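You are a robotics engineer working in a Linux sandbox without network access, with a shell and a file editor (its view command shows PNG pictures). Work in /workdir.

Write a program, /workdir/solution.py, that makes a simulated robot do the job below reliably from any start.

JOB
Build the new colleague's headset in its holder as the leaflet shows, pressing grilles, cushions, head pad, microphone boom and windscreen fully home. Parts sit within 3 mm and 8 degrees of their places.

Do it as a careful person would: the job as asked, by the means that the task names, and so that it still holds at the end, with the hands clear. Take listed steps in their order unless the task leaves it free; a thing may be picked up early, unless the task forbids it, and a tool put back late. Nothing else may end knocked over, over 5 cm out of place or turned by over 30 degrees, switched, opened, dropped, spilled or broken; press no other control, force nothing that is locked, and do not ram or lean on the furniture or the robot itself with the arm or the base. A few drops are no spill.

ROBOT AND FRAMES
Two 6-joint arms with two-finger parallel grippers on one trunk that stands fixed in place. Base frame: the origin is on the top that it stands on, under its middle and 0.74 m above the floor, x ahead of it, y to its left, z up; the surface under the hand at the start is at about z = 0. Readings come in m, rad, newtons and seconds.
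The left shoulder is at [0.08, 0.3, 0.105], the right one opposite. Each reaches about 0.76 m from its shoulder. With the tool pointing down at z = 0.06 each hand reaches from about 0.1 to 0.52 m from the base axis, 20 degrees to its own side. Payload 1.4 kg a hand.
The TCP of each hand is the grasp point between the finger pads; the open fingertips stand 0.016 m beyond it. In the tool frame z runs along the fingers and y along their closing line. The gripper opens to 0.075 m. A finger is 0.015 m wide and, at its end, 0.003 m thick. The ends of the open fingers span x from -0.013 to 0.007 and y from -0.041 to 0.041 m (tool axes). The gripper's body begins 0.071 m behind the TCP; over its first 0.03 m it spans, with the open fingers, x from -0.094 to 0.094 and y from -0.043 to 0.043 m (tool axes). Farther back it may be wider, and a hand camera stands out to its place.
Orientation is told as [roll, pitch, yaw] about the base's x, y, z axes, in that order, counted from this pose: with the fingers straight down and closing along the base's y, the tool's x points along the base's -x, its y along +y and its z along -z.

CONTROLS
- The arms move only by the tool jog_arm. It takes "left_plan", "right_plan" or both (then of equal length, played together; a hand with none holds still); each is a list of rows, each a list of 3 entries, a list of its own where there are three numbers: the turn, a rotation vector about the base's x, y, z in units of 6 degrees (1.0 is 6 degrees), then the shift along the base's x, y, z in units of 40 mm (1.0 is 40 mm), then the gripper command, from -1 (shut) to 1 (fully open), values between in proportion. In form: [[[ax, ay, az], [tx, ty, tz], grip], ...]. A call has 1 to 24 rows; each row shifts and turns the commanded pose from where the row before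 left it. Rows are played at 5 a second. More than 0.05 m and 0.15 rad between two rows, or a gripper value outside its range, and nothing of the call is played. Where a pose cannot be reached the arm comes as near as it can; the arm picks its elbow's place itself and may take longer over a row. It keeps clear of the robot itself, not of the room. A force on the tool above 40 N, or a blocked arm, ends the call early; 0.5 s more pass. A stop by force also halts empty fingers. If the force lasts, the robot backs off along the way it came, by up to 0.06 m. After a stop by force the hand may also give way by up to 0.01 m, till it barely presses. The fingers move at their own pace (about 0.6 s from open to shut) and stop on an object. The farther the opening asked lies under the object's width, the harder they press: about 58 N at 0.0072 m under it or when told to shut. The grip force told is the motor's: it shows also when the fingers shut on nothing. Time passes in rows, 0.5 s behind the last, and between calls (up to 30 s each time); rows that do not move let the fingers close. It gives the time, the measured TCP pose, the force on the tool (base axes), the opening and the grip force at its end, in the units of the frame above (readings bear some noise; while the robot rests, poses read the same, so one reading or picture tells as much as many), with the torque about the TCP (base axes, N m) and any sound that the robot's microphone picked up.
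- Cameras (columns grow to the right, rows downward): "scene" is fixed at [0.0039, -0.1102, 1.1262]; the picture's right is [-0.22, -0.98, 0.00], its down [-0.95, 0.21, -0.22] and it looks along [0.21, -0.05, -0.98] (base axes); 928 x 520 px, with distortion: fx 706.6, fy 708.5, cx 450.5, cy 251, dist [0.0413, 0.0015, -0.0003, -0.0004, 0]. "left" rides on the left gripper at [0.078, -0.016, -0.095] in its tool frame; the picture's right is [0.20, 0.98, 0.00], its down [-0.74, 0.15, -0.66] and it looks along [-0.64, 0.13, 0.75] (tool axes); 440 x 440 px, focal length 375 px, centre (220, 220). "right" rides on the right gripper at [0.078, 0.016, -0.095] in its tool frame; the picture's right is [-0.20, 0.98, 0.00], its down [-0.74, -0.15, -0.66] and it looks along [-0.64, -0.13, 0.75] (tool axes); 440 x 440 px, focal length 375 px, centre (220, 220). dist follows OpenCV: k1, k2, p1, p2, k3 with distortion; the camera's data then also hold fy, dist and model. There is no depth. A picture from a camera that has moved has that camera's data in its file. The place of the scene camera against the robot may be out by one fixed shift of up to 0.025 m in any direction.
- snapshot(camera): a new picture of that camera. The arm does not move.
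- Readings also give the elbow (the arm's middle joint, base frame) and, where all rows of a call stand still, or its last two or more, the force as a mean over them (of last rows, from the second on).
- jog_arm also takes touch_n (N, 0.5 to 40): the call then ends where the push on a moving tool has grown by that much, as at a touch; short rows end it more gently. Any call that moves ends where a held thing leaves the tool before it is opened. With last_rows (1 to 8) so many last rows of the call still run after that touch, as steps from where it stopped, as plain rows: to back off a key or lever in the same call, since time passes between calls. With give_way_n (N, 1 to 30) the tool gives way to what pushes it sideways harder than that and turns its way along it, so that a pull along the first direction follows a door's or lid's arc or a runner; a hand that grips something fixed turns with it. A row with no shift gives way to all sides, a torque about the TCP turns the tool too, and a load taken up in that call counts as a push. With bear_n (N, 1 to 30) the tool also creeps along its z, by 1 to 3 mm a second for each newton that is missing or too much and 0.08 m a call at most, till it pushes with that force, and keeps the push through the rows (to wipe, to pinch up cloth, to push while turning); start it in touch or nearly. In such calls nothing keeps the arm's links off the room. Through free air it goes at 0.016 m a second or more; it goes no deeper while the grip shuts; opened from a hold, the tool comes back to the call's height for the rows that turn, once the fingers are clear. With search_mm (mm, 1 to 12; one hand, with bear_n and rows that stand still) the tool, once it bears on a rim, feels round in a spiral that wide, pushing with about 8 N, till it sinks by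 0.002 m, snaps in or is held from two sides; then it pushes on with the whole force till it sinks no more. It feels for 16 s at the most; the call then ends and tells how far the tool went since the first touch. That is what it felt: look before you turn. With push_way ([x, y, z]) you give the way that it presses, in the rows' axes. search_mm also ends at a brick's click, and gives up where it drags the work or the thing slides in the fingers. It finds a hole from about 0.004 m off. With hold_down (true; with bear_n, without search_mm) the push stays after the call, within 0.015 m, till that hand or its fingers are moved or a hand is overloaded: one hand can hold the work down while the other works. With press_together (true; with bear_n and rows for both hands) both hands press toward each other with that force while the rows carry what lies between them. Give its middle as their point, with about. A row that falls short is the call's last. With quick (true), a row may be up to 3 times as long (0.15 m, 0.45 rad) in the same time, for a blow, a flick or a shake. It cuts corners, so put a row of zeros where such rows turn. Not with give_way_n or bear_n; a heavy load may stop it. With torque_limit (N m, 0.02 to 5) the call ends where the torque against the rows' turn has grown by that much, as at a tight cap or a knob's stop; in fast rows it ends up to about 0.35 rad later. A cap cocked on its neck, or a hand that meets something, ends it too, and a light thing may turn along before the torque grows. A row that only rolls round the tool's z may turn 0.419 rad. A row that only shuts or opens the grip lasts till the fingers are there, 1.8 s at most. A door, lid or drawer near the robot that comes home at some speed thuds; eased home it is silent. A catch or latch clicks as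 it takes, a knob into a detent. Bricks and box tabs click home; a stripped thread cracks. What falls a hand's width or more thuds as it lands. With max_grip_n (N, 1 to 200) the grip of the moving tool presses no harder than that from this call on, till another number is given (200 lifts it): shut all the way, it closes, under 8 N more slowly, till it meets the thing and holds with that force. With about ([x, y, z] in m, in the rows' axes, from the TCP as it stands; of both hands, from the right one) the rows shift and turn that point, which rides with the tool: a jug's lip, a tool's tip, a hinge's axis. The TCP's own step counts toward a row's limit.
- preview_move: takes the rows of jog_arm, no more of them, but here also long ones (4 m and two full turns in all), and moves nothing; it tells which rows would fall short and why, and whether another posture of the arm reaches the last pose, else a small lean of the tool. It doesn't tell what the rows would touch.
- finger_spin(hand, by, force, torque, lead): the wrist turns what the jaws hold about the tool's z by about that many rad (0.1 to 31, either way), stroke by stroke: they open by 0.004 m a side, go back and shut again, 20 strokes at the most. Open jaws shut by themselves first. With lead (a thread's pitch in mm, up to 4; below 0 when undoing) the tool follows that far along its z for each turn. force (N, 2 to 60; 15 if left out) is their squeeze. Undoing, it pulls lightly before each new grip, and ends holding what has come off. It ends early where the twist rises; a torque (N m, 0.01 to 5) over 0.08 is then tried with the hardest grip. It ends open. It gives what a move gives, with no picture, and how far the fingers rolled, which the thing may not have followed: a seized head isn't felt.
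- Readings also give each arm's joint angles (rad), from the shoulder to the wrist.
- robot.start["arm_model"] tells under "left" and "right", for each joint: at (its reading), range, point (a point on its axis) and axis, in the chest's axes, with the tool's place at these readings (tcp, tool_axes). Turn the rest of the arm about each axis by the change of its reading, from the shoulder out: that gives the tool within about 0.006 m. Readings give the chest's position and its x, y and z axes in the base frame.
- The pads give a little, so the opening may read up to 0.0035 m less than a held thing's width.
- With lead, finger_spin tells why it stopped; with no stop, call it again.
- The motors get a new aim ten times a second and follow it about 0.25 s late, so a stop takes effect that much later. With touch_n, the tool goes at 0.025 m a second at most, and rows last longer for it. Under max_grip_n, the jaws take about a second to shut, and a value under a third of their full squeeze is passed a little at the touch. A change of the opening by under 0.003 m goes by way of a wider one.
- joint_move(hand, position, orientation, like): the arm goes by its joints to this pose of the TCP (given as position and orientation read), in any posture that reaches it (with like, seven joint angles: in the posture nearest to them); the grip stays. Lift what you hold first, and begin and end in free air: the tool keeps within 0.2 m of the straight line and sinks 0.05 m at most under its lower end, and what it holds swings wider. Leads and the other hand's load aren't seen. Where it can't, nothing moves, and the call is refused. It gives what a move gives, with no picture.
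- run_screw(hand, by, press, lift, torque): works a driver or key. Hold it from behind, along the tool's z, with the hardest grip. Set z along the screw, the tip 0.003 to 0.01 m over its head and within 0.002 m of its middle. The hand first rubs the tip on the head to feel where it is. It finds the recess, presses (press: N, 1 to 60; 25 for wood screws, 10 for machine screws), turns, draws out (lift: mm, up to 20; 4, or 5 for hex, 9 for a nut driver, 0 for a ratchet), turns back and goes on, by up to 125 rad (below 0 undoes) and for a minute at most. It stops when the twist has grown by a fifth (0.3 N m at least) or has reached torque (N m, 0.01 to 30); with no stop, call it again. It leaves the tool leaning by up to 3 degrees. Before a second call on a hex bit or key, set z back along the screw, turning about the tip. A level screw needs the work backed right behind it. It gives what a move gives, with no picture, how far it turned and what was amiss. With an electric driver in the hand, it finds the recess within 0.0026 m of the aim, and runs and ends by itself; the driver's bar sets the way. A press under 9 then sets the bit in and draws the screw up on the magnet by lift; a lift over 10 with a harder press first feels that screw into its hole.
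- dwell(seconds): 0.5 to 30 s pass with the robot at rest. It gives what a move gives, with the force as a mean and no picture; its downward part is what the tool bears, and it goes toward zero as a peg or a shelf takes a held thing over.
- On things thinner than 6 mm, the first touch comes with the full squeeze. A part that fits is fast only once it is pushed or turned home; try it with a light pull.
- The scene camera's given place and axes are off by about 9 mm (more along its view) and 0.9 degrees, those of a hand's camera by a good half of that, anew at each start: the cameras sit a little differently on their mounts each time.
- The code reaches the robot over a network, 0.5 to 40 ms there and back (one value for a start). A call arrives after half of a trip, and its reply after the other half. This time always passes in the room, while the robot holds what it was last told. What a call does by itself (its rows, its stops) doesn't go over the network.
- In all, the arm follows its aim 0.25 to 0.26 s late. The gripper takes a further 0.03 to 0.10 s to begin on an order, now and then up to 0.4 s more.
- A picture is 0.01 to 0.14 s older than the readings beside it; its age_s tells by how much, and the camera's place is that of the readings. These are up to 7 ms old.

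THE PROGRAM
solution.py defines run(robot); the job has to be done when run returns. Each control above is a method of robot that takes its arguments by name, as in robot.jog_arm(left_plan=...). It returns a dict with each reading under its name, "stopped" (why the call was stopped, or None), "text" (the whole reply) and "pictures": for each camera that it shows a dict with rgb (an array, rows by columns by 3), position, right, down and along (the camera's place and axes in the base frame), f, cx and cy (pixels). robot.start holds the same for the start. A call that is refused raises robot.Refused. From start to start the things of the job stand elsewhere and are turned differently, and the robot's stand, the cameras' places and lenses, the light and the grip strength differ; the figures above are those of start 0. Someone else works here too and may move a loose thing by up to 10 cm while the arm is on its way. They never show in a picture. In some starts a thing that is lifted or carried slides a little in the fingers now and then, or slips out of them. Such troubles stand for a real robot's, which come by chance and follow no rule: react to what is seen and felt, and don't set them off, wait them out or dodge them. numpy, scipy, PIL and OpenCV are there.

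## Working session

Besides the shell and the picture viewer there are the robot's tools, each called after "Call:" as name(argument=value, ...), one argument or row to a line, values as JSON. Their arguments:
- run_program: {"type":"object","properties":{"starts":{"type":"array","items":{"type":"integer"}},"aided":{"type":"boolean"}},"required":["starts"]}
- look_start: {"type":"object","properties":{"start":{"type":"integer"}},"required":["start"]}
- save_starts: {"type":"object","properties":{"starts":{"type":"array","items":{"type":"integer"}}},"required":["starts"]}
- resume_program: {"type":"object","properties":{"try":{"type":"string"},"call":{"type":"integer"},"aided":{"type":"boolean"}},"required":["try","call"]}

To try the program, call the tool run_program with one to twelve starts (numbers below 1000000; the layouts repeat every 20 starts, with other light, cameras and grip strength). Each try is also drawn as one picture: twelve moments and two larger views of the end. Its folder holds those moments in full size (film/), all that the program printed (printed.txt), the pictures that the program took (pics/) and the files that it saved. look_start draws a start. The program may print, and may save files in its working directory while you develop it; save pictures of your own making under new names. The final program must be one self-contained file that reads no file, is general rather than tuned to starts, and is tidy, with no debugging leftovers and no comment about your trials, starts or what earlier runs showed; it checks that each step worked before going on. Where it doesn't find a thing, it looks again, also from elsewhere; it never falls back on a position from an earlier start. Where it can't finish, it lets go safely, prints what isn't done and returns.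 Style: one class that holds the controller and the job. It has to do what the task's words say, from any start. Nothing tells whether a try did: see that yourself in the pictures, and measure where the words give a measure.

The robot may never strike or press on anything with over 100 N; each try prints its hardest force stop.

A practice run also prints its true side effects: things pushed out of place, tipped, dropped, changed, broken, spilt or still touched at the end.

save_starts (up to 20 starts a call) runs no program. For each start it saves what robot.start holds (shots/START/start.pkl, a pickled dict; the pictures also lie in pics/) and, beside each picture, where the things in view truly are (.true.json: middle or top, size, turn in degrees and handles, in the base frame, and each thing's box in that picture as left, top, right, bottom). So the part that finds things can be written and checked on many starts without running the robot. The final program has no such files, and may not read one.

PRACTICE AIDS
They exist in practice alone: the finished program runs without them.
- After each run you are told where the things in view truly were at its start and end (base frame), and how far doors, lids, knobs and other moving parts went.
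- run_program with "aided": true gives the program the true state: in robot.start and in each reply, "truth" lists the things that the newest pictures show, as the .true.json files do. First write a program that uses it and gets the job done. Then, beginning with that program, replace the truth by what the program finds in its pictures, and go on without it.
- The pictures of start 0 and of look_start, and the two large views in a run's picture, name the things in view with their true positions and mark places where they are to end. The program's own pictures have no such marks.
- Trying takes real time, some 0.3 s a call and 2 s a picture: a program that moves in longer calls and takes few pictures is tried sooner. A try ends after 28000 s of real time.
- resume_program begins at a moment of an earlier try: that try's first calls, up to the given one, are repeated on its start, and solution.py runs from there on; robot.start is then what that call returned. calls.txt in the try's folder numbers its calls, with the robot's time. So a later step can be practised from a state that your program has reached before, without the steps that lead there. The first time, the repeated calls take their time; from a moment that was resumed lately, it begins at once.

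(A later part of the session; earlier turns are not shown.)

```bash
cd /workdir && ls && cmp solution.py headset.py && wc -l src/*.py && cat src/6_handling.py
```

```text
__pycache__
aims.py
atlib.py
ba.py
ba0.py
ba_band.py
ba_boom.py
ba_views.py
calls.py
collect.py
detgal.py
dettest.py
dev.py
devrun.py
devview.py
dt2.py
dt3.py
e.py
ed.py
exp.py
explib.py
feas.py
finger.pkl
fitfinger.py
fitholder.py
fitparts.py
gal.py
gr.py
headset.py
headset033.py
headset034.py
headset035.py
headset039.py
headset044.py
headset046.py
headset048.py
headset053.py
headset055.py
headset056.py
headset059.py
holder.pkl
inject.py
isl.py
kin.py
lastpics.py
leafcollect.py
leafcollect2.py
leaflib.py
leafviews.pkl
leafviews2.pkl
loc.py
locshow.py
mk.sh
mkstate.py
parts.pkl
pics
pics.py
poses0.pkl
prev.py
rawpics.py
reachmap.py
rectv.py
refit.py
reloc.py
rep.py
replay.py
rs.sh
runs
selfcol.py
sheet.py
shim.py
shots
show.py
slides.py
solution.py
solution_shim_backup.py
src
src_ctx10
src_ctx11
src_ctx12
src_ctx4
src_ctx5
src_ctx6
src_ctx7
src_ctx8
start0
sum.sh
surveys.py
survtest.py
svlib.py
t.py
t1.py
t2.py
t3.py
t4.py
tools.py
toss.py
tosslib.py
tr.sh
v
vis.py
why.py
zoom.py
   126 src/1_geometry.py
   329 src/2_shapes.py
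   355 src/3_pictures.py
   382 src/4_control.py
   234 src/5_seeing.py
   461 src/6_handling.py
   213 src/7_building.py
     4 src/9_run.py
  2104 total

    # ------------------------------------------------------------ finding parts

    def glance(self, point, span):
        """Surveys the table around a point with the hand that sees it best."""
        choices = [(arm, *self.outlooks(arm, point, span)) for arm in self.arms]
        for arm, poses, cost in sorted(choices, key=lambda choice: choice[2].min() + 0.5 * (not choice[0].calibrated)):
            self.prepare(arm)
            arm.grip = OPEN
            view = self.look_from(arm, poses, cost)
            if view is not None:
                self.survey(view, arm)
                return

    def prepare(self, arm):
        if not arm.calibrated and not self.calibrate(arm):
            raise RuntimeError(f"the {arm.name} hand's camera doesn't find the holder")

    def find(self, kind):
        """The loose parts of a kind. Follows the hints, searches the table and looks at other things by turns.
        The more often a part was tried in vain, the longer it looks for another one first."""
        followed, visited = [], []
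        for turn_number in range(90):
            known = [p for p in self.loose if p.kind is kind
                     and min(sum(distance(p.pose, T) < 0.02 for T in self.tried), 12) <= turn_number + 2]
            if any(p.sure for p in known):
                return [p for p in known if p.sure]
            if known and 3 * len(followed) < 2 * (turn_number + 1):
                hint = max(known, key=lambda p: p.score * 0.3 ** sum(distance(p.pose, T) < 0.04 for T in followed))
                followed.append(hint.pose)
                self.glance(hint.pose[:3, 3], 0.2)
                if kind.name in self.dropped and not any(p.sure for p in self.nearby(kind, hint.pose, 0.04)):
                    self.rummage(kind, hint.pose, 0.1)
                self.strike_off([p for p in self.nearby(kind, hint.pose, 0.03) if not p.sure])
            elif turn_number < 4 or turn_number % 2 or not self.revisit(visited):
                self.search()
        raise RuntimeError(f"no {kind.name} was found within reach")

    def nearby(self, kind, T, reach):
        return [p for p in self.loose if p.kind is kind and np.hypot(*(p.pose - T)[:2, 3]) < reach]

    def strike_off(self, parts):
        self.loose = [p for p in self.loose if not any(p is part for part in parts)]

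    def search(self):
        """Looks at the whole table anew, and then closely where a part most likely lies unseen."""
        self.survey(self.overview())
        bare = cv2.erode(self.bare.reshape(TABLE_GRID).astype(np.uint8), np.ones((5, 5), np.uint8))
        table = cv2.fillConvexPoly(np.zeros(TABLE_GRID), cv2.convexHull(cv2.findNonZero(bare)), 1).ravel()
        x, y, _ = carry(inverse(self.holder()), TABLE).T
        likely = (table > 0) & (TABLE[:, 0] > -0.05) & ((x < 0.19) | (abs(y) > 0.2))
        free = (abs(self.radii(TABLE).min(0) - 0.415) < 0.36) & (gaps(self.solids(), TABLE + 0.01 * UP) > 0.005)
        odds = self.odds * np.where(likely, 1, 0.01) * free
        point = TABLE[(cv2.blur(odds.reshape(TABLE_GRID), (31, 31)).ravel() * odds ** 0.25).argmax()]
        self.odds[np.linalg.norm(TABLE - point, axis=1) < 0.05] *= 0.3
        self.glance(point, 0.27)

    def revisit(self, visited):
        """Looks closely at one more thing that may have been passed over or mistaken. False if none is left."""
        view = self.blank_known(self.overview())
        free = (abs(self.radii(TABLE).min(0) - 0.44) < 0.335) & (gaps(self.solids(), TABLE + 0.01 * UP) > 0.005)
        things = [T for T, _ in spot(view, LONE_THING_MARKS, TABLE[free], np.zeros(1), 0.95, top=0.01)]
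        things.sort(key=lambda T: any(distance(T, p.pose) < 0.03 for p in self.loose))
        for T in things + [p.pose for p in self.loose if p.sure]:
            if all(distance(T, other) > 0.05 for other in visited):
                visited.append(T)
                self.glance(T[:3, 3], 0.2)
                return True
        return False

    def miss(self, kind, point):
        """Notes that a part lies somewhere around this point."""
        self.odds += 10 * np.exp(-np.square((TABLE - point)[:, :2] / 0.09).sum(1))
        self.loose.append(Record(kind=kind, pose=flat(*point[:2], 0, kind.rest), score=1.0, sure=False))

    def look_around(self, point, span):
        """Views of a point from three sides, with the fingers well above what may lie there."""
        arm, views = self.arms[abs(self.radii(point) - 0.3).argmin()], []
        self.prepare(arm)
        arm.grip = OPEN
        radial = np.arctan2(*(point[:2] - arm.model.point[0, :2])[::-1])
        for roll in (0, -75, 75):
            yaws = radial + np.radians([-20, 0, 20]) + roll * DEG
            view = self.look_from(arm, *self.outlooks(arm, point, span, yaws, point[2] + 0.06))
            if view is None:
                continue
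            if len(outline(view, self.assembly(), inverse(view.camera) @ self.holder()).points) > 250:
                self.see_holder(arm, view)
            self.survey(view, arm)
            view.hidden |= self.arms_in(view, arm)
            views.append(view)
        return views

    def locate(self, kind, point, reach, views, guesses):
        """The separate poses within reach of a point at which these views show a part lying anyhow; the best first."""
        masked, solids, pitch = [], self.solids(frame=False), np.clip(kind.size[0] / 8, 0.003, 0.005)
        for view in views:
            T, known = inverse(view.camera) @ self.holder(), np.zeros_like(view.hidden)
            edges = pixels(view, carry(T, outline(view, PLATE_SHAPE + self.assembly(), T).points))
            known[tuple(np.int32(np.round(edges)).T[::-1])] = True
            view.edges = edge_map(view, grown(known, 2))
            masked.append(Record(**{**vars(view), "hidden": view.hidden | grown(known, 2)}))
        cells = box(*[np.arange(-reach, reach, pitch)] * 2, np.arange(0.005, 0.095, pitch)) + point * (1, 1, 0)
        borne = np.minimum(gaps(self.solids(), cells), cells[:, 2]) < kind.size[0] / 2 + 0.003
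        cells = coloured_cells(views, kind, cells[borne & (gaps(solids, cells) > 0.002)])
        fits, found = [], []
        for T in [T @ kind.core for T in guesses] + (rough_poses(views, kind, cells)[:8] if len(cells) else []):
            free = [self.blank_before(view, kind, T @ inverse(kind.core)) for view in masked]
            fits += [fit_in_views(free, kind, T @ flip @ inverse(kind.core)) for flip in attitudes(kind)[1]]
        for part in sorted(fits, key=lambda part: -part.score):
            separate = all(distance(part.pose, other.pose) > kind.size[0] for other in found)
            if separate and gaps(solids, (part.pose @ kind.core)[:3, 3]) > 0:
                found.append(part)
        return found

    def rummage(self, kind, T, reach):
        """Looks from several sides for parts that lie anyhow around T, and lists them anew. What seemed to lie flat
        there stays listed if these views tell nothing better."""
        point = (T @ kind.core)[:3, 3]
        views = self.look_around(point, 0.17 + 0.6 * reach)
        listed = self.nearby(kind, T, reach)
        self.strike_off(listed)
        found = [p for p in self.locate(kind, point, reach, views, [p.pose for p in listed][:4]) if p.score > 14]
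        for part in found:
            self.strike_off(self.nearby(kind, part.pose, 0.03))
            if lies_flat(kind, part.pose):
                part.pose = flat(*part.pose[:2, 3], heading(part.pose), kind.rest)
        found = found or [p for p in listed if p.sure and lies_flat(kind, p.pose)]
        self.loose += found
        return found

    # ------------------------------------------------------------ planning

    def radii(self, points):
        """How far points lie from each arm's foot."""
        return np.array([np.linalg.norm(points[..., :2] - arm.model.point[0, :2], axis=-1) for arm in self.arms])

    def around(self, part):
        """What a hand that goes for a loose part must not meet. The robot keeps its fingers well off its own feet."""
        return self.solids(part) + [solid(flat(*a.model.point[0, :2]), (0.07, 0.27, 0.1), 0.035) for a in self.arms]

    def reach(self, arm, kind, T, opening, solids, back=0.04 * UP, grips=None, lean=np.pi / 2):
        """By grip and spin: the cost of having the fingers at a part that stands at T, a step back, and drawn out."""
        tools = T @ kind.spins @ (kind.grips if grips is None else grips)[:, None]
        upright, cramped = -tools[..., 2, 2], self.solve(arm, shifted(tools, 0.03 * upward(tools)))[1] < 0.03
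        cost = self.rate(arm, tools, opening, solids, 0.002) + self.rate(arm, shifted(tools, back), opening, solids)
        cost += 0.5 * cramped + 0.05 * self.effort(arm, tools)
        return cost + np.where(upright > np.cos(lean), 4 - 4 * upright, np.inf)

    def reach_seat(self, arm, step, grips=None):
        """By grip and spin: the cost of bringing a part to its seat. The camera should be able to see its nose."""
        H, grips = self.holder(), step.kind.grips if grips is None else grips
        back = -H[:3, :3] @ step.way * (step.stroke + 0.015)
        radius = np.linalg.norm(arm.model.point[0] - (H @ step.seat)[:3, 3])
        blind = grips[:, :3, 0] @ step.kind.nose < 0
        solids = self.solids(frame=False)
        cost = self.reach(arm, step.kind, H @ step.seat, step.kind.ajar, solids, back, grips, step.lean)
        return cost + 2 * radius + 10 * max(radius - 0.5, 0) + 2 * blind[:, None]

    def takes(self, kind, T, solids):
        """By arm and grip: the cost of taking a part that stands at T."""
        return np.array([self.reach(arm, kind, T, kind.wide, solids, kind.hover).min(1) for arm in self.arms])

    def cheapest(self, cost, part, place=None):
        arm, grip = np.unravel_index(cost.argmin(), cost.shape)
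        return Record(cost=cost.min(), arm=self.arms[arm], grip=part.kind.grips[grip], part=part, place=place)

    def plan(self, part, onward):
        """The cheapest way to take a part: for its seat at once, or to set it down in a handier place first.
        onward: by arm and grip, the cost of bringing it to its seat."""
        solids = self.around(part)
        take = self.takes(part.kind, part.pose, solids)
        plans = [self.cheapest(take + onward, part)]
        if plans[0].cost > onward.min() + 1 and np.isfinite(take).any():
            for T in self.free_places(part.kind, self.arms[onward.min(1).argmin()], solids):
                there = self.takes(part.kind, T, solids)
                plans.append(self.cheapest(take + there + (there + onward).min() + 0.3, part, T))
        return min(plans, key=lambda plan: plan.cost)

    def free_places(self, kind, arm, solids):
        """Poses on the bare table for a part, the handiest for this arm first."""
        size = int((kind.size[0] / 2 + 0.02) / CELL) * 2 + 1
        bare = cv2.blur(self.bare.reshape(TABLE_GRID).astype(float), (size, size))[::6, ::6].ravel()
        cells = TABLE.reshape(*TABLE_GRID, 3)[::6, ::6].reshape(-1, 3)
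        room, radii = gaps(solids, cells) - kind.size[0] / 2, self.radii(cells)
        cost = (abs(radii[int(arm.side > 0)] - 0.3) + abs(np.minimum(radii[int(arm.side < 0)], 0.5) - 0.3)
                + 3 * np.maximum(0.06 - room, 0) + 0.5 * (1 - bare))
        order = [i for i in cost.argsort() if bare[i] > 0.8 and room[i] > 0.02][:12]
        yaws = np.radians([0] if kind.round else ANY_TURN[::3])
        return flat(*cells[order, :2].T[..., None], yaws, kind.rest).reshape(-1, 4, 4)

    def rakes(self, part, angle):
        """Poses of the shut hand that draw a part in this direction, with the fingertips on the table behind it
        or hooked over its top edge; for each a pose above it from which to look at the part, and their cost."""
        skew, slopes = heading(part.pose) - angle, np.tan(np.maximum(RAKE_TILTS, 0))
        x, _, z = carry(flat(0, 0, skew, part.kind.rest), part.kind.hull).T
        x = np.maximum(x, -(part.kind.size[1] / 2 + 0.01 * abs(np.cos(skew))) / max(abs(np.sin(skew)), 0.01))
        behind = np.c_[x.min() - 0.008 - slopes * (z.max() - 0.004), 0 * slopes, 0.004 + 0 * slopes]
        hooked = 0 * behind + (x[z > z.max() - 0.003].min() - 0.005, 0, max(z.max() - 0.007, 0.004))
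        swings = np.radians([0, 35, -35])[:, None, None]
        hands = spun(2, swings) @ spun(1, RAKE_TILTS) @ spun(2, np.radians([[90], [-90]])) @ DOWN @ pose(-TIPS)
        tools = flat(*part.pose[:2, 3], angle) @ pose(np.array([behind, hooked])[:, None, None]) @ hands
        ups = part.pose[:3, 3] * (1, 1, 0) + (part.kind.size[2] + 0.027) * UP - carry(tools, [TIPS])[..., 0, :]
        cost = np.reshape([0, 0.4], (2, 1, 1, 1)) + abs(swings) + 1 + tools[..., 2, 2]
        return tools.reshape(-1, 4, 4), shifted(tools, ups * (0.5, 0.5, 1)).reshape(-1, 4, 4), cost.ravel()

    def plan_drag(self, part):
        """The cheapest way to slide a part over the table to where there is more room and an easier reach."""
        kind, solids, plans = part.kind, self.around(part), []
        turns = spun(2, np.radians([0] if kind.round else [0, 40, -40]))
        for angle in np.radians(np.arange(0, 360, 15)):
            ways = np.outer(np.linspace(0, 0.16, 17), spun(2, angle)[:3, 0])
            path = part.pose[:3, 3] + ways
            room, radii = gaps(solids, path + 0.004 * UP) - kind.size[0] / 2, self.radii(path).min(0)
            blocked = np.maximum.accumulate(room < min(room[0] - 0.002, 0.008))
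            cost = (8 * np.maximum(abs(radii - 0.31) - 0.1, 0) + 60 * np.maximum(radii - max(radii[0], 0.5), 0)
                    + 25 * np.maximum(0.05 - room, 0))
            tools, aboves, strain = self.rakes(part, angle)
            for arm in self.arms:
                start = strain + (self.rate(arm, tools, 0, solids) + self.rate(arm, aboves, 0, solids)) / 3
                for end in [end for end in (3, 6, 9, 12, 16) if not blocked[end] and np.isfinite(start).any()]:
                    some = start.argsort()[:20]
                    onward = sum(self.rate(arm, shifted(tools[some], k * ways[end]), 0, solids) for k in (0.5, 1)) / 3
                    total = start[some] + onward
                    best = some[total.argmin()]
                    plans.append(Record(cost=total.min() + cost[end] + 0.02 * end + self.random.uniform(0, 0.15),
                                        arm=arm, tool=tools[best], above=aboves[best], way=ways[end]))
        plans = sorted(plans, key=lambda plan: plan.cost)[:30]
        for plan in plans:
            ends = shifted(part.pose @ turns, plan.way)
            plan.cost += 2 * np.mean([np.isinf(self.takes(kind, T, solids)).all() for T in ends])
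        return min(plans, key=lambda plan: plan.cost, default=Record(cost=np.inf))

    def plan_salvage(self, part):
        """The cheapest way to take a part that lies anyhow. The fingers may graze the headset's frame."""
        solids, plans = self.solids(part, frame=False), []
        for width, grips, strain in grips_anyhow(part.kind, part.pose):
            tools = part.pose @ grips
            for arm, radius in zip(self.arms, self.radii(part.pose[:3, 3])):
                for play in (0.014, 0.007):
                    opening = min(width + play, OPEN)
                    balls = np.vstack(hand_balls(arm.side, opening))
                    room = gaps(FRAME_SOLIDS, carry(inverse(self.holder()) @ tools, balls[:, :3])) - balls[:, 3]
                    cost = (strain + np.maximum(1 - room.min(1) / 0.002, 0) ** 2 - 60 * play + 3 * max(radius - 0.4, 0)
                            + self.rate(arm, tools, opening, solids) + self.random.uniform(0, 0.2)
                            + self.rate(arm, shifted(tools, part.kind.hover), opening, solids))
                    grip = grips[cost.argmin()]
                    plans.append(Record(cost=cost.min(), arm=arm, grip=grip, width=width, opening=opening))
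        return min(plans, key=lambda plan: plan.cost, default=Record(cost=np.inf))

    def tipped_places(self, arm):
        """Poses on the bare table that the held part can take with the hand aslant, the most upright first.
        Where it stays tipped, a hand should be able to take it again aslant the other way."""
        kind, solids, opening = arm.held, self.solids(), self.release_width(arm)
        yaws, tilts = spun(2, np.radians(ANY_TURN[::3]))[:, None], np.radians(np.arange(-70, 71, 5))
        parts = yaws @ spun(1, tilts) @ DOWN @ self.part()
        lowest = carry(parts, kind.hull)[..., 2:].min(-2)
        parts = shifted(parts, -(parts @ kind.middle)[..., :3, 3] * (1, 1, 0) - lowest * UP)
        spots = np.unique(self.free_places(kind, arm, solids)[:, :3, 3] * (1, 1, 0), axis=0)
        parts = shifted(parts, spots[:, None, None])
        regrips = shifted(yaws @ spun(1, np.radians([40, -40])) @ DOWN, spots[:, None, None] + 0.03 * UP)
        onward = np.minimum(*[np.minimum(self.rate(hand, regrips, opening, solids), 3) for hand in self.arms])
        cost = self.rate(arm, shifted(parts @ inverse(self.part()), 0.002 * UP), opening, solids, 0.002)
        cost += 3 * slant(kind, parts) + 15 * np.maximum(0.1 - gaps(solids, parts[..., :3, 3]), 0)
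        cost += (slant(kind, parts) > 0.4) * onward[..., 1 * (tilts > 0)]
        return parts.reshape(-1, 4, 4)[cost.argsort(None)[:10]]

    # ------------------------------------------------------------ handling parts

    def see_part(self, arm, kind):
        """Corrects the estimate by the part that lies before the fingers."""
        view = self.blank_before(self.look(arm), kind, self.part())
        least = 0.3 if lies_flat(kind, self.part()) else 0.22
        return self.learn(view, kind.shape, lambda x: inverse(self.camera(arm, x)) @ self.part(x), PART,
                          spread((0.002, 0.002, 0.001), 0.05), least)

    def see_held(self, arm, view):
        """Corrects the estimate by the part in the fingers, and blanks it out of the view."""
        def seen_as(x):
            return inverse(self.eye(arm, x)) @ self.part(x)

        self.loosen(PART, spread((0.0002, 0.00005, 0.0002), (0.003, 0.01, 0.005)))
        shape, free = arm.held.shape, self.blank_before(view, arm.held, self.tool(arm) @ self.part())
        covered = len(outline(free, shape, seen_as(self.x)).points) < 15
        lead = 0.11 * (arm.held is CUSHION)  # its edge is easily taken for the cup's
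        seen = covered or self.learn(free, shape, seen_as, PART, spread((0.003, 0.0003, 0.003), (0.03, 0.12, 0.03)),
                                     lead=lead)
        view.hidden = view.hidden | grown(paint(view, shape, seen_as(self.x)), 3)
        return seen

    def hover(self, arm, T, opening):
        """Goes to T with the fingers open this wide. False if the hand doesn't get there."""
        arm.grip = opening
        if not self.travel(arm, T):
            arm.barred.append(self.solve(arm, T)[0])
            return False
        if abs(self.width(arm) - opening) > 0.002:
            self.set_grip(arm, opening)
        return True

    def still_there(self, arm, part):
        """Looks whether a part still lies where it was seen, if only half in view. If so, it is the part at hand."""
        kind, view = part.kind, self.look(arm)
        self.strike_off(self.nearby(kind, part.pose, 0.015))
        self.survey(view, arm)
        near = [p for p in self.nearby(kind, part.pose, 0.04) if p.sure]
        if not near:
            found = fit_part(self.blank_known(view, arm), kind, part.pose)
            near = [Record(kind=kind, pose=laid_flat(view, found.pose, kind.rest), score=found.score, sure=True)]
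            if min(found.support, found.shown, likeness(view, kind, near[0].pose)) < 0.3:
                arm.barred.append(self.joints(arm))
                self.miss(kind, part.pose[:3, 3])
                return False
            self.loose += near
        self.part_anchor = near[0].pose
        self.forget(PART, spread((0.005, 0.005, 0.0002), (0.002, 0.002, 0.1)))
        return distance(near[0].pose, part.pose) < 0.015

    def drag(self, part):
        """Slides a part that can't be taken where it lies."""
        kind, plan = part.kind, self.plan_drag(part)
        if not np.isfinite(plan.cost):
            return
        arm, over = plan.arm, (plan.above[2, 3] - plan.tool[2, 3] - 0.015) * UP
        self.prepare(arm)
        if self.hover(arm, plan.above, 0) and self.still_there(arm, part) and self.see_part(arm, kind):
            start = shifted(plan.tool, (self.part() - part.pose)[:3, 3])
            self.steer(arm, shifted(start, over))
            for share in np.linspace(0, 1, 2 + int(np.linalg.norm(plan.way) / 0.02)):
                self.press(arm, shifted(start, share * plan.way), TIPS, -0.5 * UP)
            self.relax(arm)
            self.steer(arm, shifted(start, plan.way + over + 0.02 * UP))
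            self.strike_off(self.nearby(kind, self.part(), 0.02))
            self.miss(kind, self.part()[:3, 3] + plan.way)

    def pick(self, arm, part, grip):
        """Takes a loose part with this grip. False if it isn't where it was seen, or wasn't caught."""
        kind = part.kind
        self.prepare(arm)
        cost = self.reach(arm, kind, part.pose, kind.wide, self.around(part), kind.hover, grip[None])
        above = shifted(part.pose @ kind.spins[cost.argmin()] @ grip, kind.hover)
        if not (self.hover(arm, above, kind.wide) and self.still_there(arm, part)):
            return False
        turns = np.linalg.norm(step_between(self.part() @ kind.spins @ grip, self.tool(arm))[:, 3:], axis=1)
        if turns.min() > 0.25 or not self.grasp(arm, kind, kind.spins[turns.argmin()] @ grip, kind.caught):
            return False
        self.lift(arm)
        return self.see_held(arm, self.look(arm))

    def salvage(self, part):
        """Takes a part that lies askew or on the holder, and sets it on the table as upright as the hand can."""
        kind, plan = part.kind, self.plan_salvage(part)
        self.tried.append(part.pose)
        if not np.isfinite(plan.cost):
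            return
        arm = plan.arm
        self.prepare(arm)
        if not self.hover(arm, shifted(part.pose @ plan.grip, kind.hover), plan.opening):
            return
        self.part_anchor = part.pose
        self.forget(PART, spread(0.003, 0.05))
        if self.see_part(arm, kind) and self.grasp(arm, kind, plan.grip, (0.6 * plan.width, plan.width + 0.003)):
            if self.back_off(arm, UP):
                self.lift(arm)
                self.see_held(arm, self.look(arm))
                self.put_down(arm, self.tipped_places(arm))
                return
            self.let_go(arm, plan.opening)
        self.strike_off(self.nearby(kind, self.part(), 0.02))
        self.miss(kind, part.pose[:3, 3])

    def grasp(self, arm, kind, grip, caught):
        """Comes down on the part at hand, guided by the camera, and shuts the fingers. Goes back up if that fails.
        caught: between which widths the fingers hold the part."""
        way, opening = upward(self.part() @ grip), arm.grip
        there = all(self.steer(arm, shifted(self.part() @ grip, height * way)) and self.see_part(arm, kind)
                    for height in (kind.size[2] + 0.01, 0.003))
        if there and lies_flat(kind, self.part()):
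            there = self.feel_table(arm)
        there = there and self.steer(arm, self.part() @ grip)
        for tolerance in (0.0012, 0.0015, 0.0018, 0.0022, 0.003) if there else ():
            self.see_part(arm, kind)
            if self.trim(arm, self.part() @ grip, PADS, -UP, tolerance, 0.7 * tolerance):
                break
        if not there or distance(self.tool(arm), self.part() @ grip) > 0.004:
            arm.barred.append(self.solve(arm, self.part() @ grip)[0])
            self.lift(arm)
            return False
        slip, arm.caught = step_between(inverse(grip), inverse(self.tool(arm)) @ self.part()), caught
        self.set_grip(arm, 0, max_grip_n=30)
        self.strike_off(self.nearby(kind, self.part(), 0.02))
        if not self.holds(arm):
            self.miss(kind, self.part()[:3, 3])
            self.let_go(arm, opening)
            return False
        arm.held, self.part_anchor = kind, nudge(inverse(grip), slip * (1, 0, 1, kind.round, 1, kind.round))
        self.forget(PART, spread((0.001, 0.0005, 0.0006), (0.015, 0.03, 0.03)))
        return True

    def release_width(self, arm):
        return min(self.width(arm) + 0.023, OPEN)

    def let_go(self, arm, opening):
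        arm.held = None
        self.set_grip(arm, opening)
        self.lift(arm)

    def put_down(self, arm, places):
        """Sets the held part down on the table, at the first of these places that it gets to."""
        kind, opening = arm.held, self.release_width(arm)
        for T in places:
            grips = inverse(self.part())[None]
            cost = self.reach(arm, kind, shifted(T, 0.005 * UP), opening, self.solids(), grips=grips)[0]
            T = T @ kind.spins[cost.argmin()]
            if np.isfinite(cost.min()) and self.travel(arm, shifted(T @ inverse(self.part()), 0.035 * UP)):
                self.see_held(arm, self.look(arm))
                self.steer(arm, shifted(T @ inverse(self.part()), 0.004 * UP))
                self.press(arm, T @ inverse(self.part()), self.part()[:3, 3], -2 * UP)
                self.relax(arm)
                place = flat(*(self.tool(arm) @ self.part())[:2, 3], heading(T), kind.rest)
                self.loose.append(Record(kind=kind, pose=place, score=1.0, sure=lies_flat(kind, T)))
                self.let_go(arm, opening)
                return
        raise RuntimeError(f"the {kind.name} can't be set down")

    def empty_hands(self):
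        for arm in self.arms:
            if arm.held is not None:
                self.put_down(arm, [*self.free_places(arm.held, arm, self.solids()), *self.tipped_places(arm)])

    def follow_drop(self, arm):
        """Draws a hand up from where its part left it, and looks for the part below and in the headset, if near."""
        kind, arm.held, below = arm.held, None, flat(*(self.tool(arm) @ self.part())[:2, 3], 0, 0.03)
        self.lift(arm)
        self.dropped[kind.name] = below
        if not self.rummage(kind, below, 0.13):
            self.miss(kind, below[:3, 3])
            if distance(below, self.holder()) < 0.25:
                self.rummage(kind, self.holder() @ pose((0.04, 0, 0.03)), 0.13)

    def fetch(self, step, noise):
        """Does the next thing that it takes to get a step's part into a hand. Gives the arm once that is done."""
        kind, parts = step.kind, self.find(step.kind)
        if kind.name in self.dropped:
            parts = self.rummage(kind, min(parts, key=lambda p: lies_flat(kind, p.pose)).pose, 0.035)[:1]
            if not parts:
                return None
            if not lies_flat(kind, parts[0].pose):
                self.salvage(parts[0])
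                return None
        onward = np.array([self.reach_seat(arm, step).min(1) for arm in self.arms])
        onward += self.random.uniform(0, noise, onward.shape)
        plan = min((self.plan(part, onward) for part in parts), key=lambda plan: plan.cost)
        self.tried.append(plan.part.pose)
        if not np.isfinite(plan.cost):
            self.drag(plan.part)
        elif self.pick(plan.arm, plan.part, plan.grip):
            if plan.place is None:
                return plan.arm
            self.put_down(plan.arm, [plan.place, *self.free_places(kind, plan.arm, self.solids())])
        return None
```

```bash
cd /workdir && cat src/7_building.py && cat shim.py && cat devrun.py && cat ed.py
```

```text
    # ------------------------------------------------------------ building

    def see_work(self, arm):
        """Looks at the held part and at the headset in one picture."""
        view = self.look(arm)
        return self.see_held(arm, view) and self.see_holder(arm, view)

    def aim_at(self, step, seat, back):
        """The tool's pose with the held part this far before its seat."""
        return self.holder() @ shifted(seat, -step.way * back) @ inverse(self.part())

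    def nose(self, step):
        """The held part's leading end in the tool's frame."""
        return carry(self.part(), [step.kind.nose])[0]

    def off_seat(self, arm, step):
        """How far the held part's nose still has to go, and how far it lies beside its way."""
        off = carry(step.seat - inverse(self.holder()) @ self.tool(arm) @ self.part(), [step.kind.nose])[0]
        return off @ step.way, np.linalg.norm(np.cross(off, step.way))

    def unlatched(self):
        """How many of the mounted parts' catches are open, by the sounds heard."""
        return sum(s.snaps for s in self.mounted) - self.snaps + self.pops

    def line_up(self, arm, step, seat):
        """Brings the held part's nose just before its seat's mouth."""
        way = self.holder()[:3, :3] @ step.way
        self.steer(arm, self.aim_at(step, seat, step.stroke + 0.003))
        for tolerance in np.geomspace(0.0007, 0.0018, 9):
            if not self.see_work(arm):
                return False
            if self.trim(arm, self.aim_at(step, seat, step.stroke + 0.002), self.nose(step), way, tolerance, 0.002):
                return True
        return self.see_work(arm) and self.off_seat(arm, step)[1] < 0.0025

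    def push_home(self, arm, step, seat):
        """Pushes the held part in, harder each time it sticks, till it snaps or, if it only rests there, is down."""
        way, snaps, stuck, blind = self.holder()[:3, :3] @ step.way, self.snaps, 0, 0
        short = self.off_seat(arm, step)[0]
        for _ in range(len(step.forces) + 6):
            force, nose, before = step.forces[stuck], step.kind.nose, short
            rock = step.wobble * (stuck > 2) * np.array([0, np.cos(2.4 * stuck), np.sin(2.4 * stuck)])
            rocked = seat @ pose(nose, turn(rock)) @ pose(-nose)
            aim = self.aim_at(step, rocked, max(short - 0.008, min(short, 0) - 0.002))
            self.press(arm, aim, self.nose(step), way * force)
            if self.snaps > snaps:
                return True
            self.loosen(HOLDER, spread((0.0003, 0.0003, 0), (0, 0, 0.003)))
            blind = 0 if self.see_work(arm) else blind + 1
            short, aside = self.off_seat(arm, step)
            if aside > 0.004 and not step.wobble or force > 8 and short > step.stroke - 0.0015 or blind > 4:
                return False
            if short < 0.0013 and (not step.snaps or force > 8 and not step.wobble):
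                return True
            stuck += before - short < 0.003
            if stuck == len(step.forces):
                break
        return not step.wobble and short < 0.0017

    def back_off(self, arm, way):
        """Draws the hand a little out of the headset. If the headset comes along, the hand returns: False."""
        start, before = self.tool(arm), self.camera(arm, self.x)
        self.shift(arm, 0.007 * way)
        view = self.look(arm)
        if arm.held is not None:
            self.see_held(arm, view)
        stayed, came = (free_fit(view, self.assembly(), T @ self.holder(), spread(0.0007, 0.003), 2).support
                        for T in (pose(), view.camera @ inverse(before)))
        free = came < max(stayed + 0.1, 0.4)
        if not free:
            self.steer(arm, start)
        return free

    def draw_out(self, arm, step, seat):
        """Takes the held part back to before its seat. False if it is stuck there."""
        short, aside = self.off_seat(arm, step)
        outside = short > step.stroke or step.kind.lying and aside > 0.005
        free = outside or self.back_off(arm, -self.holder()[:3, :3] @ step.way)
        if free:
            self.steer(arm, self.aim_at(step, seat, step.stroke + 0.012), 0.005)
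        return free

    def release(self, arm):
        """Opens the fingers in the headset, less wide where they wedge in it, and draws them out."""
        kind, arm.held, way = arm.held, None, upward(self.tool(arm))
        self.set_grip(arm, kind.ajar)
        for attempt in range(3):
            if attempt or self.width(arm) < kind.ajar - 0.0009:
                self.set_grip(arm, (kind.width + self.width(arm)) / 2)
            if self.back_off(arm, way):
                break
        self.shift(arm, 0.033 * way)
        self.loosen(HOLDER, spread((0.0005, 0.0005, 0), (0, 0, 0.005)))

    def mount(self, arm, step):
        """Puts the held part into its seat and lets go. False if it didn't get there."""
        kind = step.kind
        cost = self.reach_seat(arm, step, inverse(self.part())[None])[0]
        seat = step.seat @ kind.spins[cost.argmin()]
        if not (np.isfinite(cost.min()) and self.travel(arm, self.aim_at(step, seat, step.stroke + 0.018))):
            return False
        for _ in range(4):
            seen = self.see_work(arm)
            slid = np.linalg.norm(carry(kind.spins @ inverse(self.part()), [PADS]) - kind.pinch, axis=2).min()
            if slid > step.leeway:
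                break
            home = seen and self.line_up(arm, step, seat) and self.push_home(arm, step, seat)
            self.relax(arm)
            if not home and self.draw_out(arm, step, seat):
                continue
            snapped, grip = step.snaps and self.unlatched() < 0, inverse(self.part())
            self.release(arm)
            if self.sits(arm, step, seat) or snapped:
                return True
            if not self.grasp(arm, kind, grip, kind.caught):
                self.miss(kind, (self.holder() @ seat)[:3, 3])
                break
            if not self.draw_out(arm, step, seat):
                self.release(arm)
                return True
        return False

    def sits(self, arm, step, seat):
        """Looks whether the part that was let go lies in line with its seat. As it lies, it is the part at hand."""
        view = self.look(arm)
        self.mounted.append(step)
        self.see_holder(arm, view)
        self.mounted.pop()
        T = self.holder() @ seat
        view, doubt = self.blank_before(view, step.kind, T), spread((0.002, 0.002, 0.001), (0.03, 0.03, 0.1))
        fits = [free_fit(view, step.kind.shape, start, doubt, 4) for start in shifted(T, AROUND)]
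        found = max(fits, key=lambda f: f.support)
        self.part_anchor = pose(laid_flat(view, found.pose, T[2, 3])[:3, 3], T[:3, :3])
        self.forget(PART, doubt)
        aside = np.cross((inverse(self.holder()) @ self.part() - seat)[:3, 3], step.way)
        return found.support > 0.3 and np.linalg.norm(aside) < 0.0025

    def poke(self, step):
        """Presses a mounted part on with the fingertips till a catch snaps."""
        H, solids, snaps = self.holder(), self.solids(frame=False), self.snaps
        way, leans, tips = H[:3, :3] @ step.way, np.radians([0, 12, -12, 24, -24]), TIPS - (0.003, 0, 0)
        hands = spun(2, heading(H) + np.radians([90, -90]))[:, None, None] @ spun(0, leans)[:, None] @ spun(1, leans)
        tools = shifted(hands.reshape(-1, 4, 4) @ DOWN @ pose(-tips), carry(H @ step.seat, [step.poke[:3]])[0])
        aboves = shifted(tools, 0.02 * (upward(tools) - way))
        cost = np.array([sum(self.rate(arm, T, step.poke[3], solids) for T in (shifted(tools, -0.012 * way), aboves))
                         + 4 * tools[:, 2, 2] + 2 * np.linalg.norm(arm.model.point[0] - H[:3, 3]) for arm in self.arms])
        which, best = np.unravel_index(cost.argmin(), cost.shape)
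        arm, tool = self.arms[which], inverse(H) @ tools[best]
        self.prepare(arm)
        if np.isfinite(cost.min()) and self.hover(arm, aboves[best], step.poke[3]):
            self.see_holder(arm, self.look(arm))
            self.steer(arm, shifted(self.holder() @ tool, -0.006 * way))
            for force in sorted(set(step.forces))[1:]:
                if self.snaps == snaps:
                    self.press(arm, self.holder() @ tool, tips, way * force)
            self.relax(arm)
            self.steer(arm, shifted(self.holder() @ tool, -0.006 * way))
            self.lift(arm)

    def fasten(self):
        """Presses parts home again as long as a catch is open: the latest one or, if one has popped, all in turn."""
        catches = [s for s in self.mounted if s.snaps]
        doubted = catches if self.pops else catches[-1:]
        for step in doubted[::-1] + doubted:
            if self.unlatched() > 0:
                self.poke(step)
        if self.unlatched() > 0:
            print("Pressed home, but perhaps not snapped in:", ", ".join(s.kind.name for s in doubted))
        self.snaps, self.pops = len(catches), 0

    def inspect(self, arm):
        """Makes sure that the headset still lies in its holder."""
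        self.loosen(HOLDER, spread((0.002, 0.002, 0), (0, 0, 0.02)))
        for span in (0.2, 0.27, 0.16):
            view = self.look_from(arm, *self.outlooks(arm, carry(self.holder(), [(0.03, 0, 0.04)])[0], span))
            if view is not None and self.see_holder(arm, view):
                return
        raise RuntimeError("the headset isn't seen in its holder")

    def carry_out(self, step):
        """Gets a step's part into its seat, in as many goes as that takes."""
        self.tried = []
        for attempt in range(36):
            try:
                self.empty_hands()
                self.fasten()
                arm = self.fetch(step, 0.02 * attempt)
                if arm is not None:
                    if self.mount(arm, step):
                        self.mounted.append(step)
                        return
                    self.empty_hands()
                    self.inspect(arm)
            except InterruptedError as drop:
                self.follow_drop(*drop.args)
        raise RuntimeError(f"the {step.kind.name} doesn't get into its place")

    def build(self):
        """Does the job. Whatever stops it, what the hands hold is set down and the arms are drawn back."""
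        try:
            self.get_bearings()
            for step in STEPS:
                self.carry_out(step)
            self.fasten()
        except Exception as trouble:
            print(f"Stopped: {trouble}. Not mounted:", ", ".join(s.kind.name for s in STEPS[len(self.mounted):]))
        try:
            self.empty_hands()
            for arm in self.arms:
                self.park(arm)
        except Exception as trouble:
            print(f"The hands aren't clear: {trouble}")
import sys; sys.path.insert(0,'/workdir')
from devrun import *
def job(b):
    b.build()
def run(robot): go(robot,job)
"""Dev shim: records every call for offline replay, logs fits."""
import sys,pickle,shutil,os,time,traceback; sys.path.insert(0,'/workdir')
import numpy as np
np.set_printoptions(precision=3,suppress=True,linewidth=200)
class Recorder:
    def __init__(s,robot):
        s.r=robot; s.start=robot.start; s.Refused=robot.Refused; s.calls=[]; shutil.copy('/workdir/headset.py','headset_used.py')
    def __getattr__(s,name):
        def call(**kw):
            r=getattr(s.r,name)(**kw)
            s.calls.append((name,kw,{k:({c:{a:b for a,b in p.items() if a!='rgb'} for c,p in v.items()} if k=='pictures' else v) for k,v in r.items() if k!='text' or r.get('stopped') or name=='preview_move'}))
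            return r
        return call
    def save(s): pickle.dump((s.start,s.calls),open('calls.pkl','wb'))
def piclist(folder,calls):
    import glob
    f=sorted((p for p in glob.glob(folder+'/pics/*.png') if not os.path.basename(p).startswith('000')),key=lambda p:int(os.path.basename(p).split('_')[0]))
    k=[i+1 for i,c in enumerate(calls) if c[0]=='snapshot']
    return dict(zip(k,f[-len(k):] if len(f)>len(k) else f))
class Replay:
    Refused=type('Refused',(Exception,),{})
    def __init__(s,folder):
        s.folder=folder; s.start,s.all=pickle.load(open(folder+'/calls.pkl','rb')); s.calls=[]; s.pics=piclist(folder,s.all)
    def __getattr__(s,name):
        import cv2
        def call(**kw):
            if len(s.calls)>=len(s.all): raise SystemExit
            n,k,r=s.all[len(s.calls)]; s.calls.append((n,k,r))
            if n!=name: print('DIVERGED at',len(s.calls),n,name); raise SystemExit
            r=dict(r); r['pictures']={c:{**p,'rgb':cv2.imread(s.pics[len(s.calls)])[...,::-1].copy()} for c,p in r.get('pictures',{}).items()}
            return r
        return call
def traced(H,robot,out):
    """Subclass of the builder that writes what it does to out."""
    B=H.HeadsetBuilder; last={}
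    def log(*a): print(f'[{len(robot.calls)}]',*a,file=out,flush=True)
    if not hasattr(H,'_bf'): H._bf=H.best_fit
    def bf(*a): last['f']=H._bf(*a); last['a']=a; last.setdefault('all',[]).append((last['f'],a)); return last['f']
    H.best_fit=bf
    class T(B):
        def learn(s,view,shape,seen_as,*a,**k):
            last['all']=[]; x0=s.x.copy(); G=seen_as(s.x); ok=B.learn(s,view,shape,seen_as,*a,**k); N=seen_as(s.x)
            f,last['a']=min(last['all'],key=lambda fa:np.linalg.norm(H.step_between(fa[0].pose,N)*(1,1,1,.03,.03,.03))) if ok else max(last['all'],key=lambda fa:fa[0].support); d=H.step_between(G,f.pose)*1000
            log('  learn',sys._getframe(1).f_code.co_name,('ok' if f is last['all'][0][0] else 'WIDE %.2f'%last['all'][0][0].support) if ok else 'NO','sup %.2f n %d surp %.0f'%(f.support,f.count,f.surprise),d.round(1))
            if hasattr(T,'hook'): T.hook(s,view,shape,f,ok,sys._getframe(1).f_code.co_name)
            return ok
        def play(s,arm,aims,*a,**k):
            try: ok=B.play(s,arm,aims,*a,**k)
            except InterruptedError:
                log('  DROP',arm.held.name,s.reading['stopped'],'w %.1f'%(s.width(arm)*1000),(s.tool(arm)@s.part())[:3,3],'inH',(H.inverse(s.holder())@s.tool(arm)@s.part())[:3,3],s.reading.get('heard','')); raise
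            if s.reading.get('heard'): log('  HEARD',s.reading['heard'])
            if not ok: log('  PLAY CUT',s.reading['stopped'],[(k,v) for k,v in s.reading.items() if 'reach' in k])
            return ok
        def refused_leg(s,arm,p):
            r=B.refused_leg(s,arm,p)
            if r: log('  REFUSED',r,len(p),robot.calls[-1][2]['text'][-150:].replace(chr(10),' '))
            return r
        def back_off(s,arm,way):
            z=s.tool(arm); r=B.back_off(s,arm,way); log('  BACK',r,'stayed %.2f came %.2f'%tuple(f.support for f,a in last['all'][-2:]),'moved %.1f'%(H.distance(z,s.tool(arm))*1000),'w %.1f'%(s.width(arm)*1000)); return r
        def press(s,arm,T,point,force):
            r=B.press(s,arm,T,point,force); log('  press %.0f'%np.linalg.norm(force),'F',np.round(s.reading[arm.name+'_ft_force'],1)); return r
        def see_work(s,arm):
            r=B.see_work(s,arm); st=H.STEPS[len(s.mounted)]
            if arm.held is not None:
                e=H.step_between(st.seat@st.kind.spins,H.inverse(s.holder())@s.tool(arm)@s.part()); e=e[np.linalg.norm(e[:,3:],axis=1).argmin()]
                log('  work',r,(e*1000).round(1),'w %.1f'%(s.width(arm)*1000))
            return r
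        def feel_table(s,arm):
            z=s.tool(arm,s.x*1)[2,3]; x0=s.x.copy(); r=B.feel_table(s,arm); log('  FEEL',r,'shift %.1f'%((s.tool(arm,x0)[2,3]-s.tool(arm)[2,3])*1000),'tip now %.1f'%(H.carry(s.tool(arm),[H.TIPS])[0,2]*1000),'F',s.robot.calls[-2][2][arm.name+'_ft_force'],'mount',((s.x-x0)[arm.first+H.MOUNT[:3]]*1000).round(1)); return r
        def sits(s,arm,step,seat):
            r=B.sits(s,arm,step,seat)
            log('  CHECK',r,step.kind.name,'%.2f'%max(f.support for f,a in last['all'][-7:]),(H.step_between(s.holder()@seat,s.part())[:3]*1000).round(1))
            return r
        def locate(s,kind,point,reach,views,g):
            F=B.locate(s,kind,point,reach,views,g); Hh=H.inverse(s.holder())
            log('  LOCATE',kind.name,reach,len(views),*['| %.0f %s slant %.0f'%(f.score,((Hh@f.pose@kind.middle)[:3,3]*1000).round(),H.slant(kind,f.pose)/H.DEG) for f in F[:3]]); return F
        def plan_salvage(s,part):
            if os.path.basename(os.getcwd())!='tmp': dump(s,'v%d_%d'%(len(s.mounted),len(robot.calls)),False)
            p=B.plan_salvage(s,part)
            log('  SALVAGE cost %.2f'%p.cost,*([p.arm.name,'w %.0f open %.0f tilt %.0f'%(p.width*1000,p.opening*1000,np.arccos(-(part.pose@p.grip)[2,2])/H.DEG)] if np.isfinite(p.cost) else [])); return p
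        def let_go(s,arm,opening):
            if arm.held is not None: log('  LETGO slant %.0f'%(H.slant(arm.held,s.tool(arm)@s.part())/H.DEG),'w %.1f'%(s.width(arm)*1000))
            else: log('  LETGO empty w %.1f'%(s.width(arm)*1000))
            return B.let_go(s,arm,opening)
        def mount(s,arm,step):
            if 'calls.pkl' not in os.listdir('.') and os.path.basename(os.getcwd())!='tmp': dump(s,'s%d_%d'%(len(s.mounted),len(robot.calls)),False)
            return T._mount(s,arm,step)
    def wrap(name):
        f=getattr(B,name)
        def g(s,*a,**k):
            d=' '.join(getattr(getattr(v,'kind',v),'name','') for v in a if not isinstance(v,(np.ndarray,list))); log('>',name,d); r=f(s,*a,**k)
            if isinstance(r,(bool,np.bool_,float,str)) or r is None: log('<',name,r)
            return r
        setattr(T,'_mount' if name=='mount' else name,g)
    for n in TRACE:
        if hasattr(B,n): wrap(n)
    T.log=staticmethod(log); T.last=last
    return T
TRACE='inspect poke calibrate glance search pick drag put_down mount line_up push_home follow_drop rummage salvage carry_out'.split()
def go(robot,job,**more):
    import headset as H
    R=Recorder(robot); T=traced(H,R,open('trace.txt','w')); t=time.process_time()
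    try: job(T(R))
    except RuntimeError as e: print('ERR',e)
    finally: R.save(); print('cpu %.0f'%(time.process_time()-t))

def dump(b,name,say=True):
    """Saves the builder's state for resume_program (call number = len(calls)+base)."""
    import headset as H
    class P(pickle.Pickler):
        def persistent_id(s,o):
            for i,k in enumerate(H.KINDS):
                if o is k: return ('k',i)
            for i,k in enumerate(H.STEPS):
                if o is k: return ('s',i)
    P(open(name+'.state','wb')).dump({k:v for k,v in vars(b).items() if k not in ('robot','mount','salvage','get_bearings','carry_out')}); b.log('STATE',name)
    if say: print('state',name,'at call',len(b.robot.calls))
def restore(b,path):
    import headset as H
    class U(pickle.Unpickler):
        def persistent_load(s,p): return (H.KINDS if p[0]=='k' else H.STEPS)[p[1]]
    vars(b).update(U(open(path,'rb')).load())
def truth(b,name,near=None):
    """True place of the named thing in the newest pictures of an aided run."""
    for n,k,r in b.robot.calls[::-1]:
        if n=='snapshot' and 'truth' in r:
            t=[t for t in r['truth'] if t['name']==name]
            return t
import glob
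def P(f): return glob.glob("/workdir/src/%s*"%f)[0]
def sub(f,a,b):
    s=open(P(f)).read(); assert s.count(a)==1,(f,s.count(a),a); open(P(f),'w').write(s.replace(a,b))
def span(f,a,b,new):
    s=open(P(f)).read(); i=s.index(a); j=s.index(b,i) if b else len(s); open(P(f),'w').write(s[:i]+new+s[j:])
```

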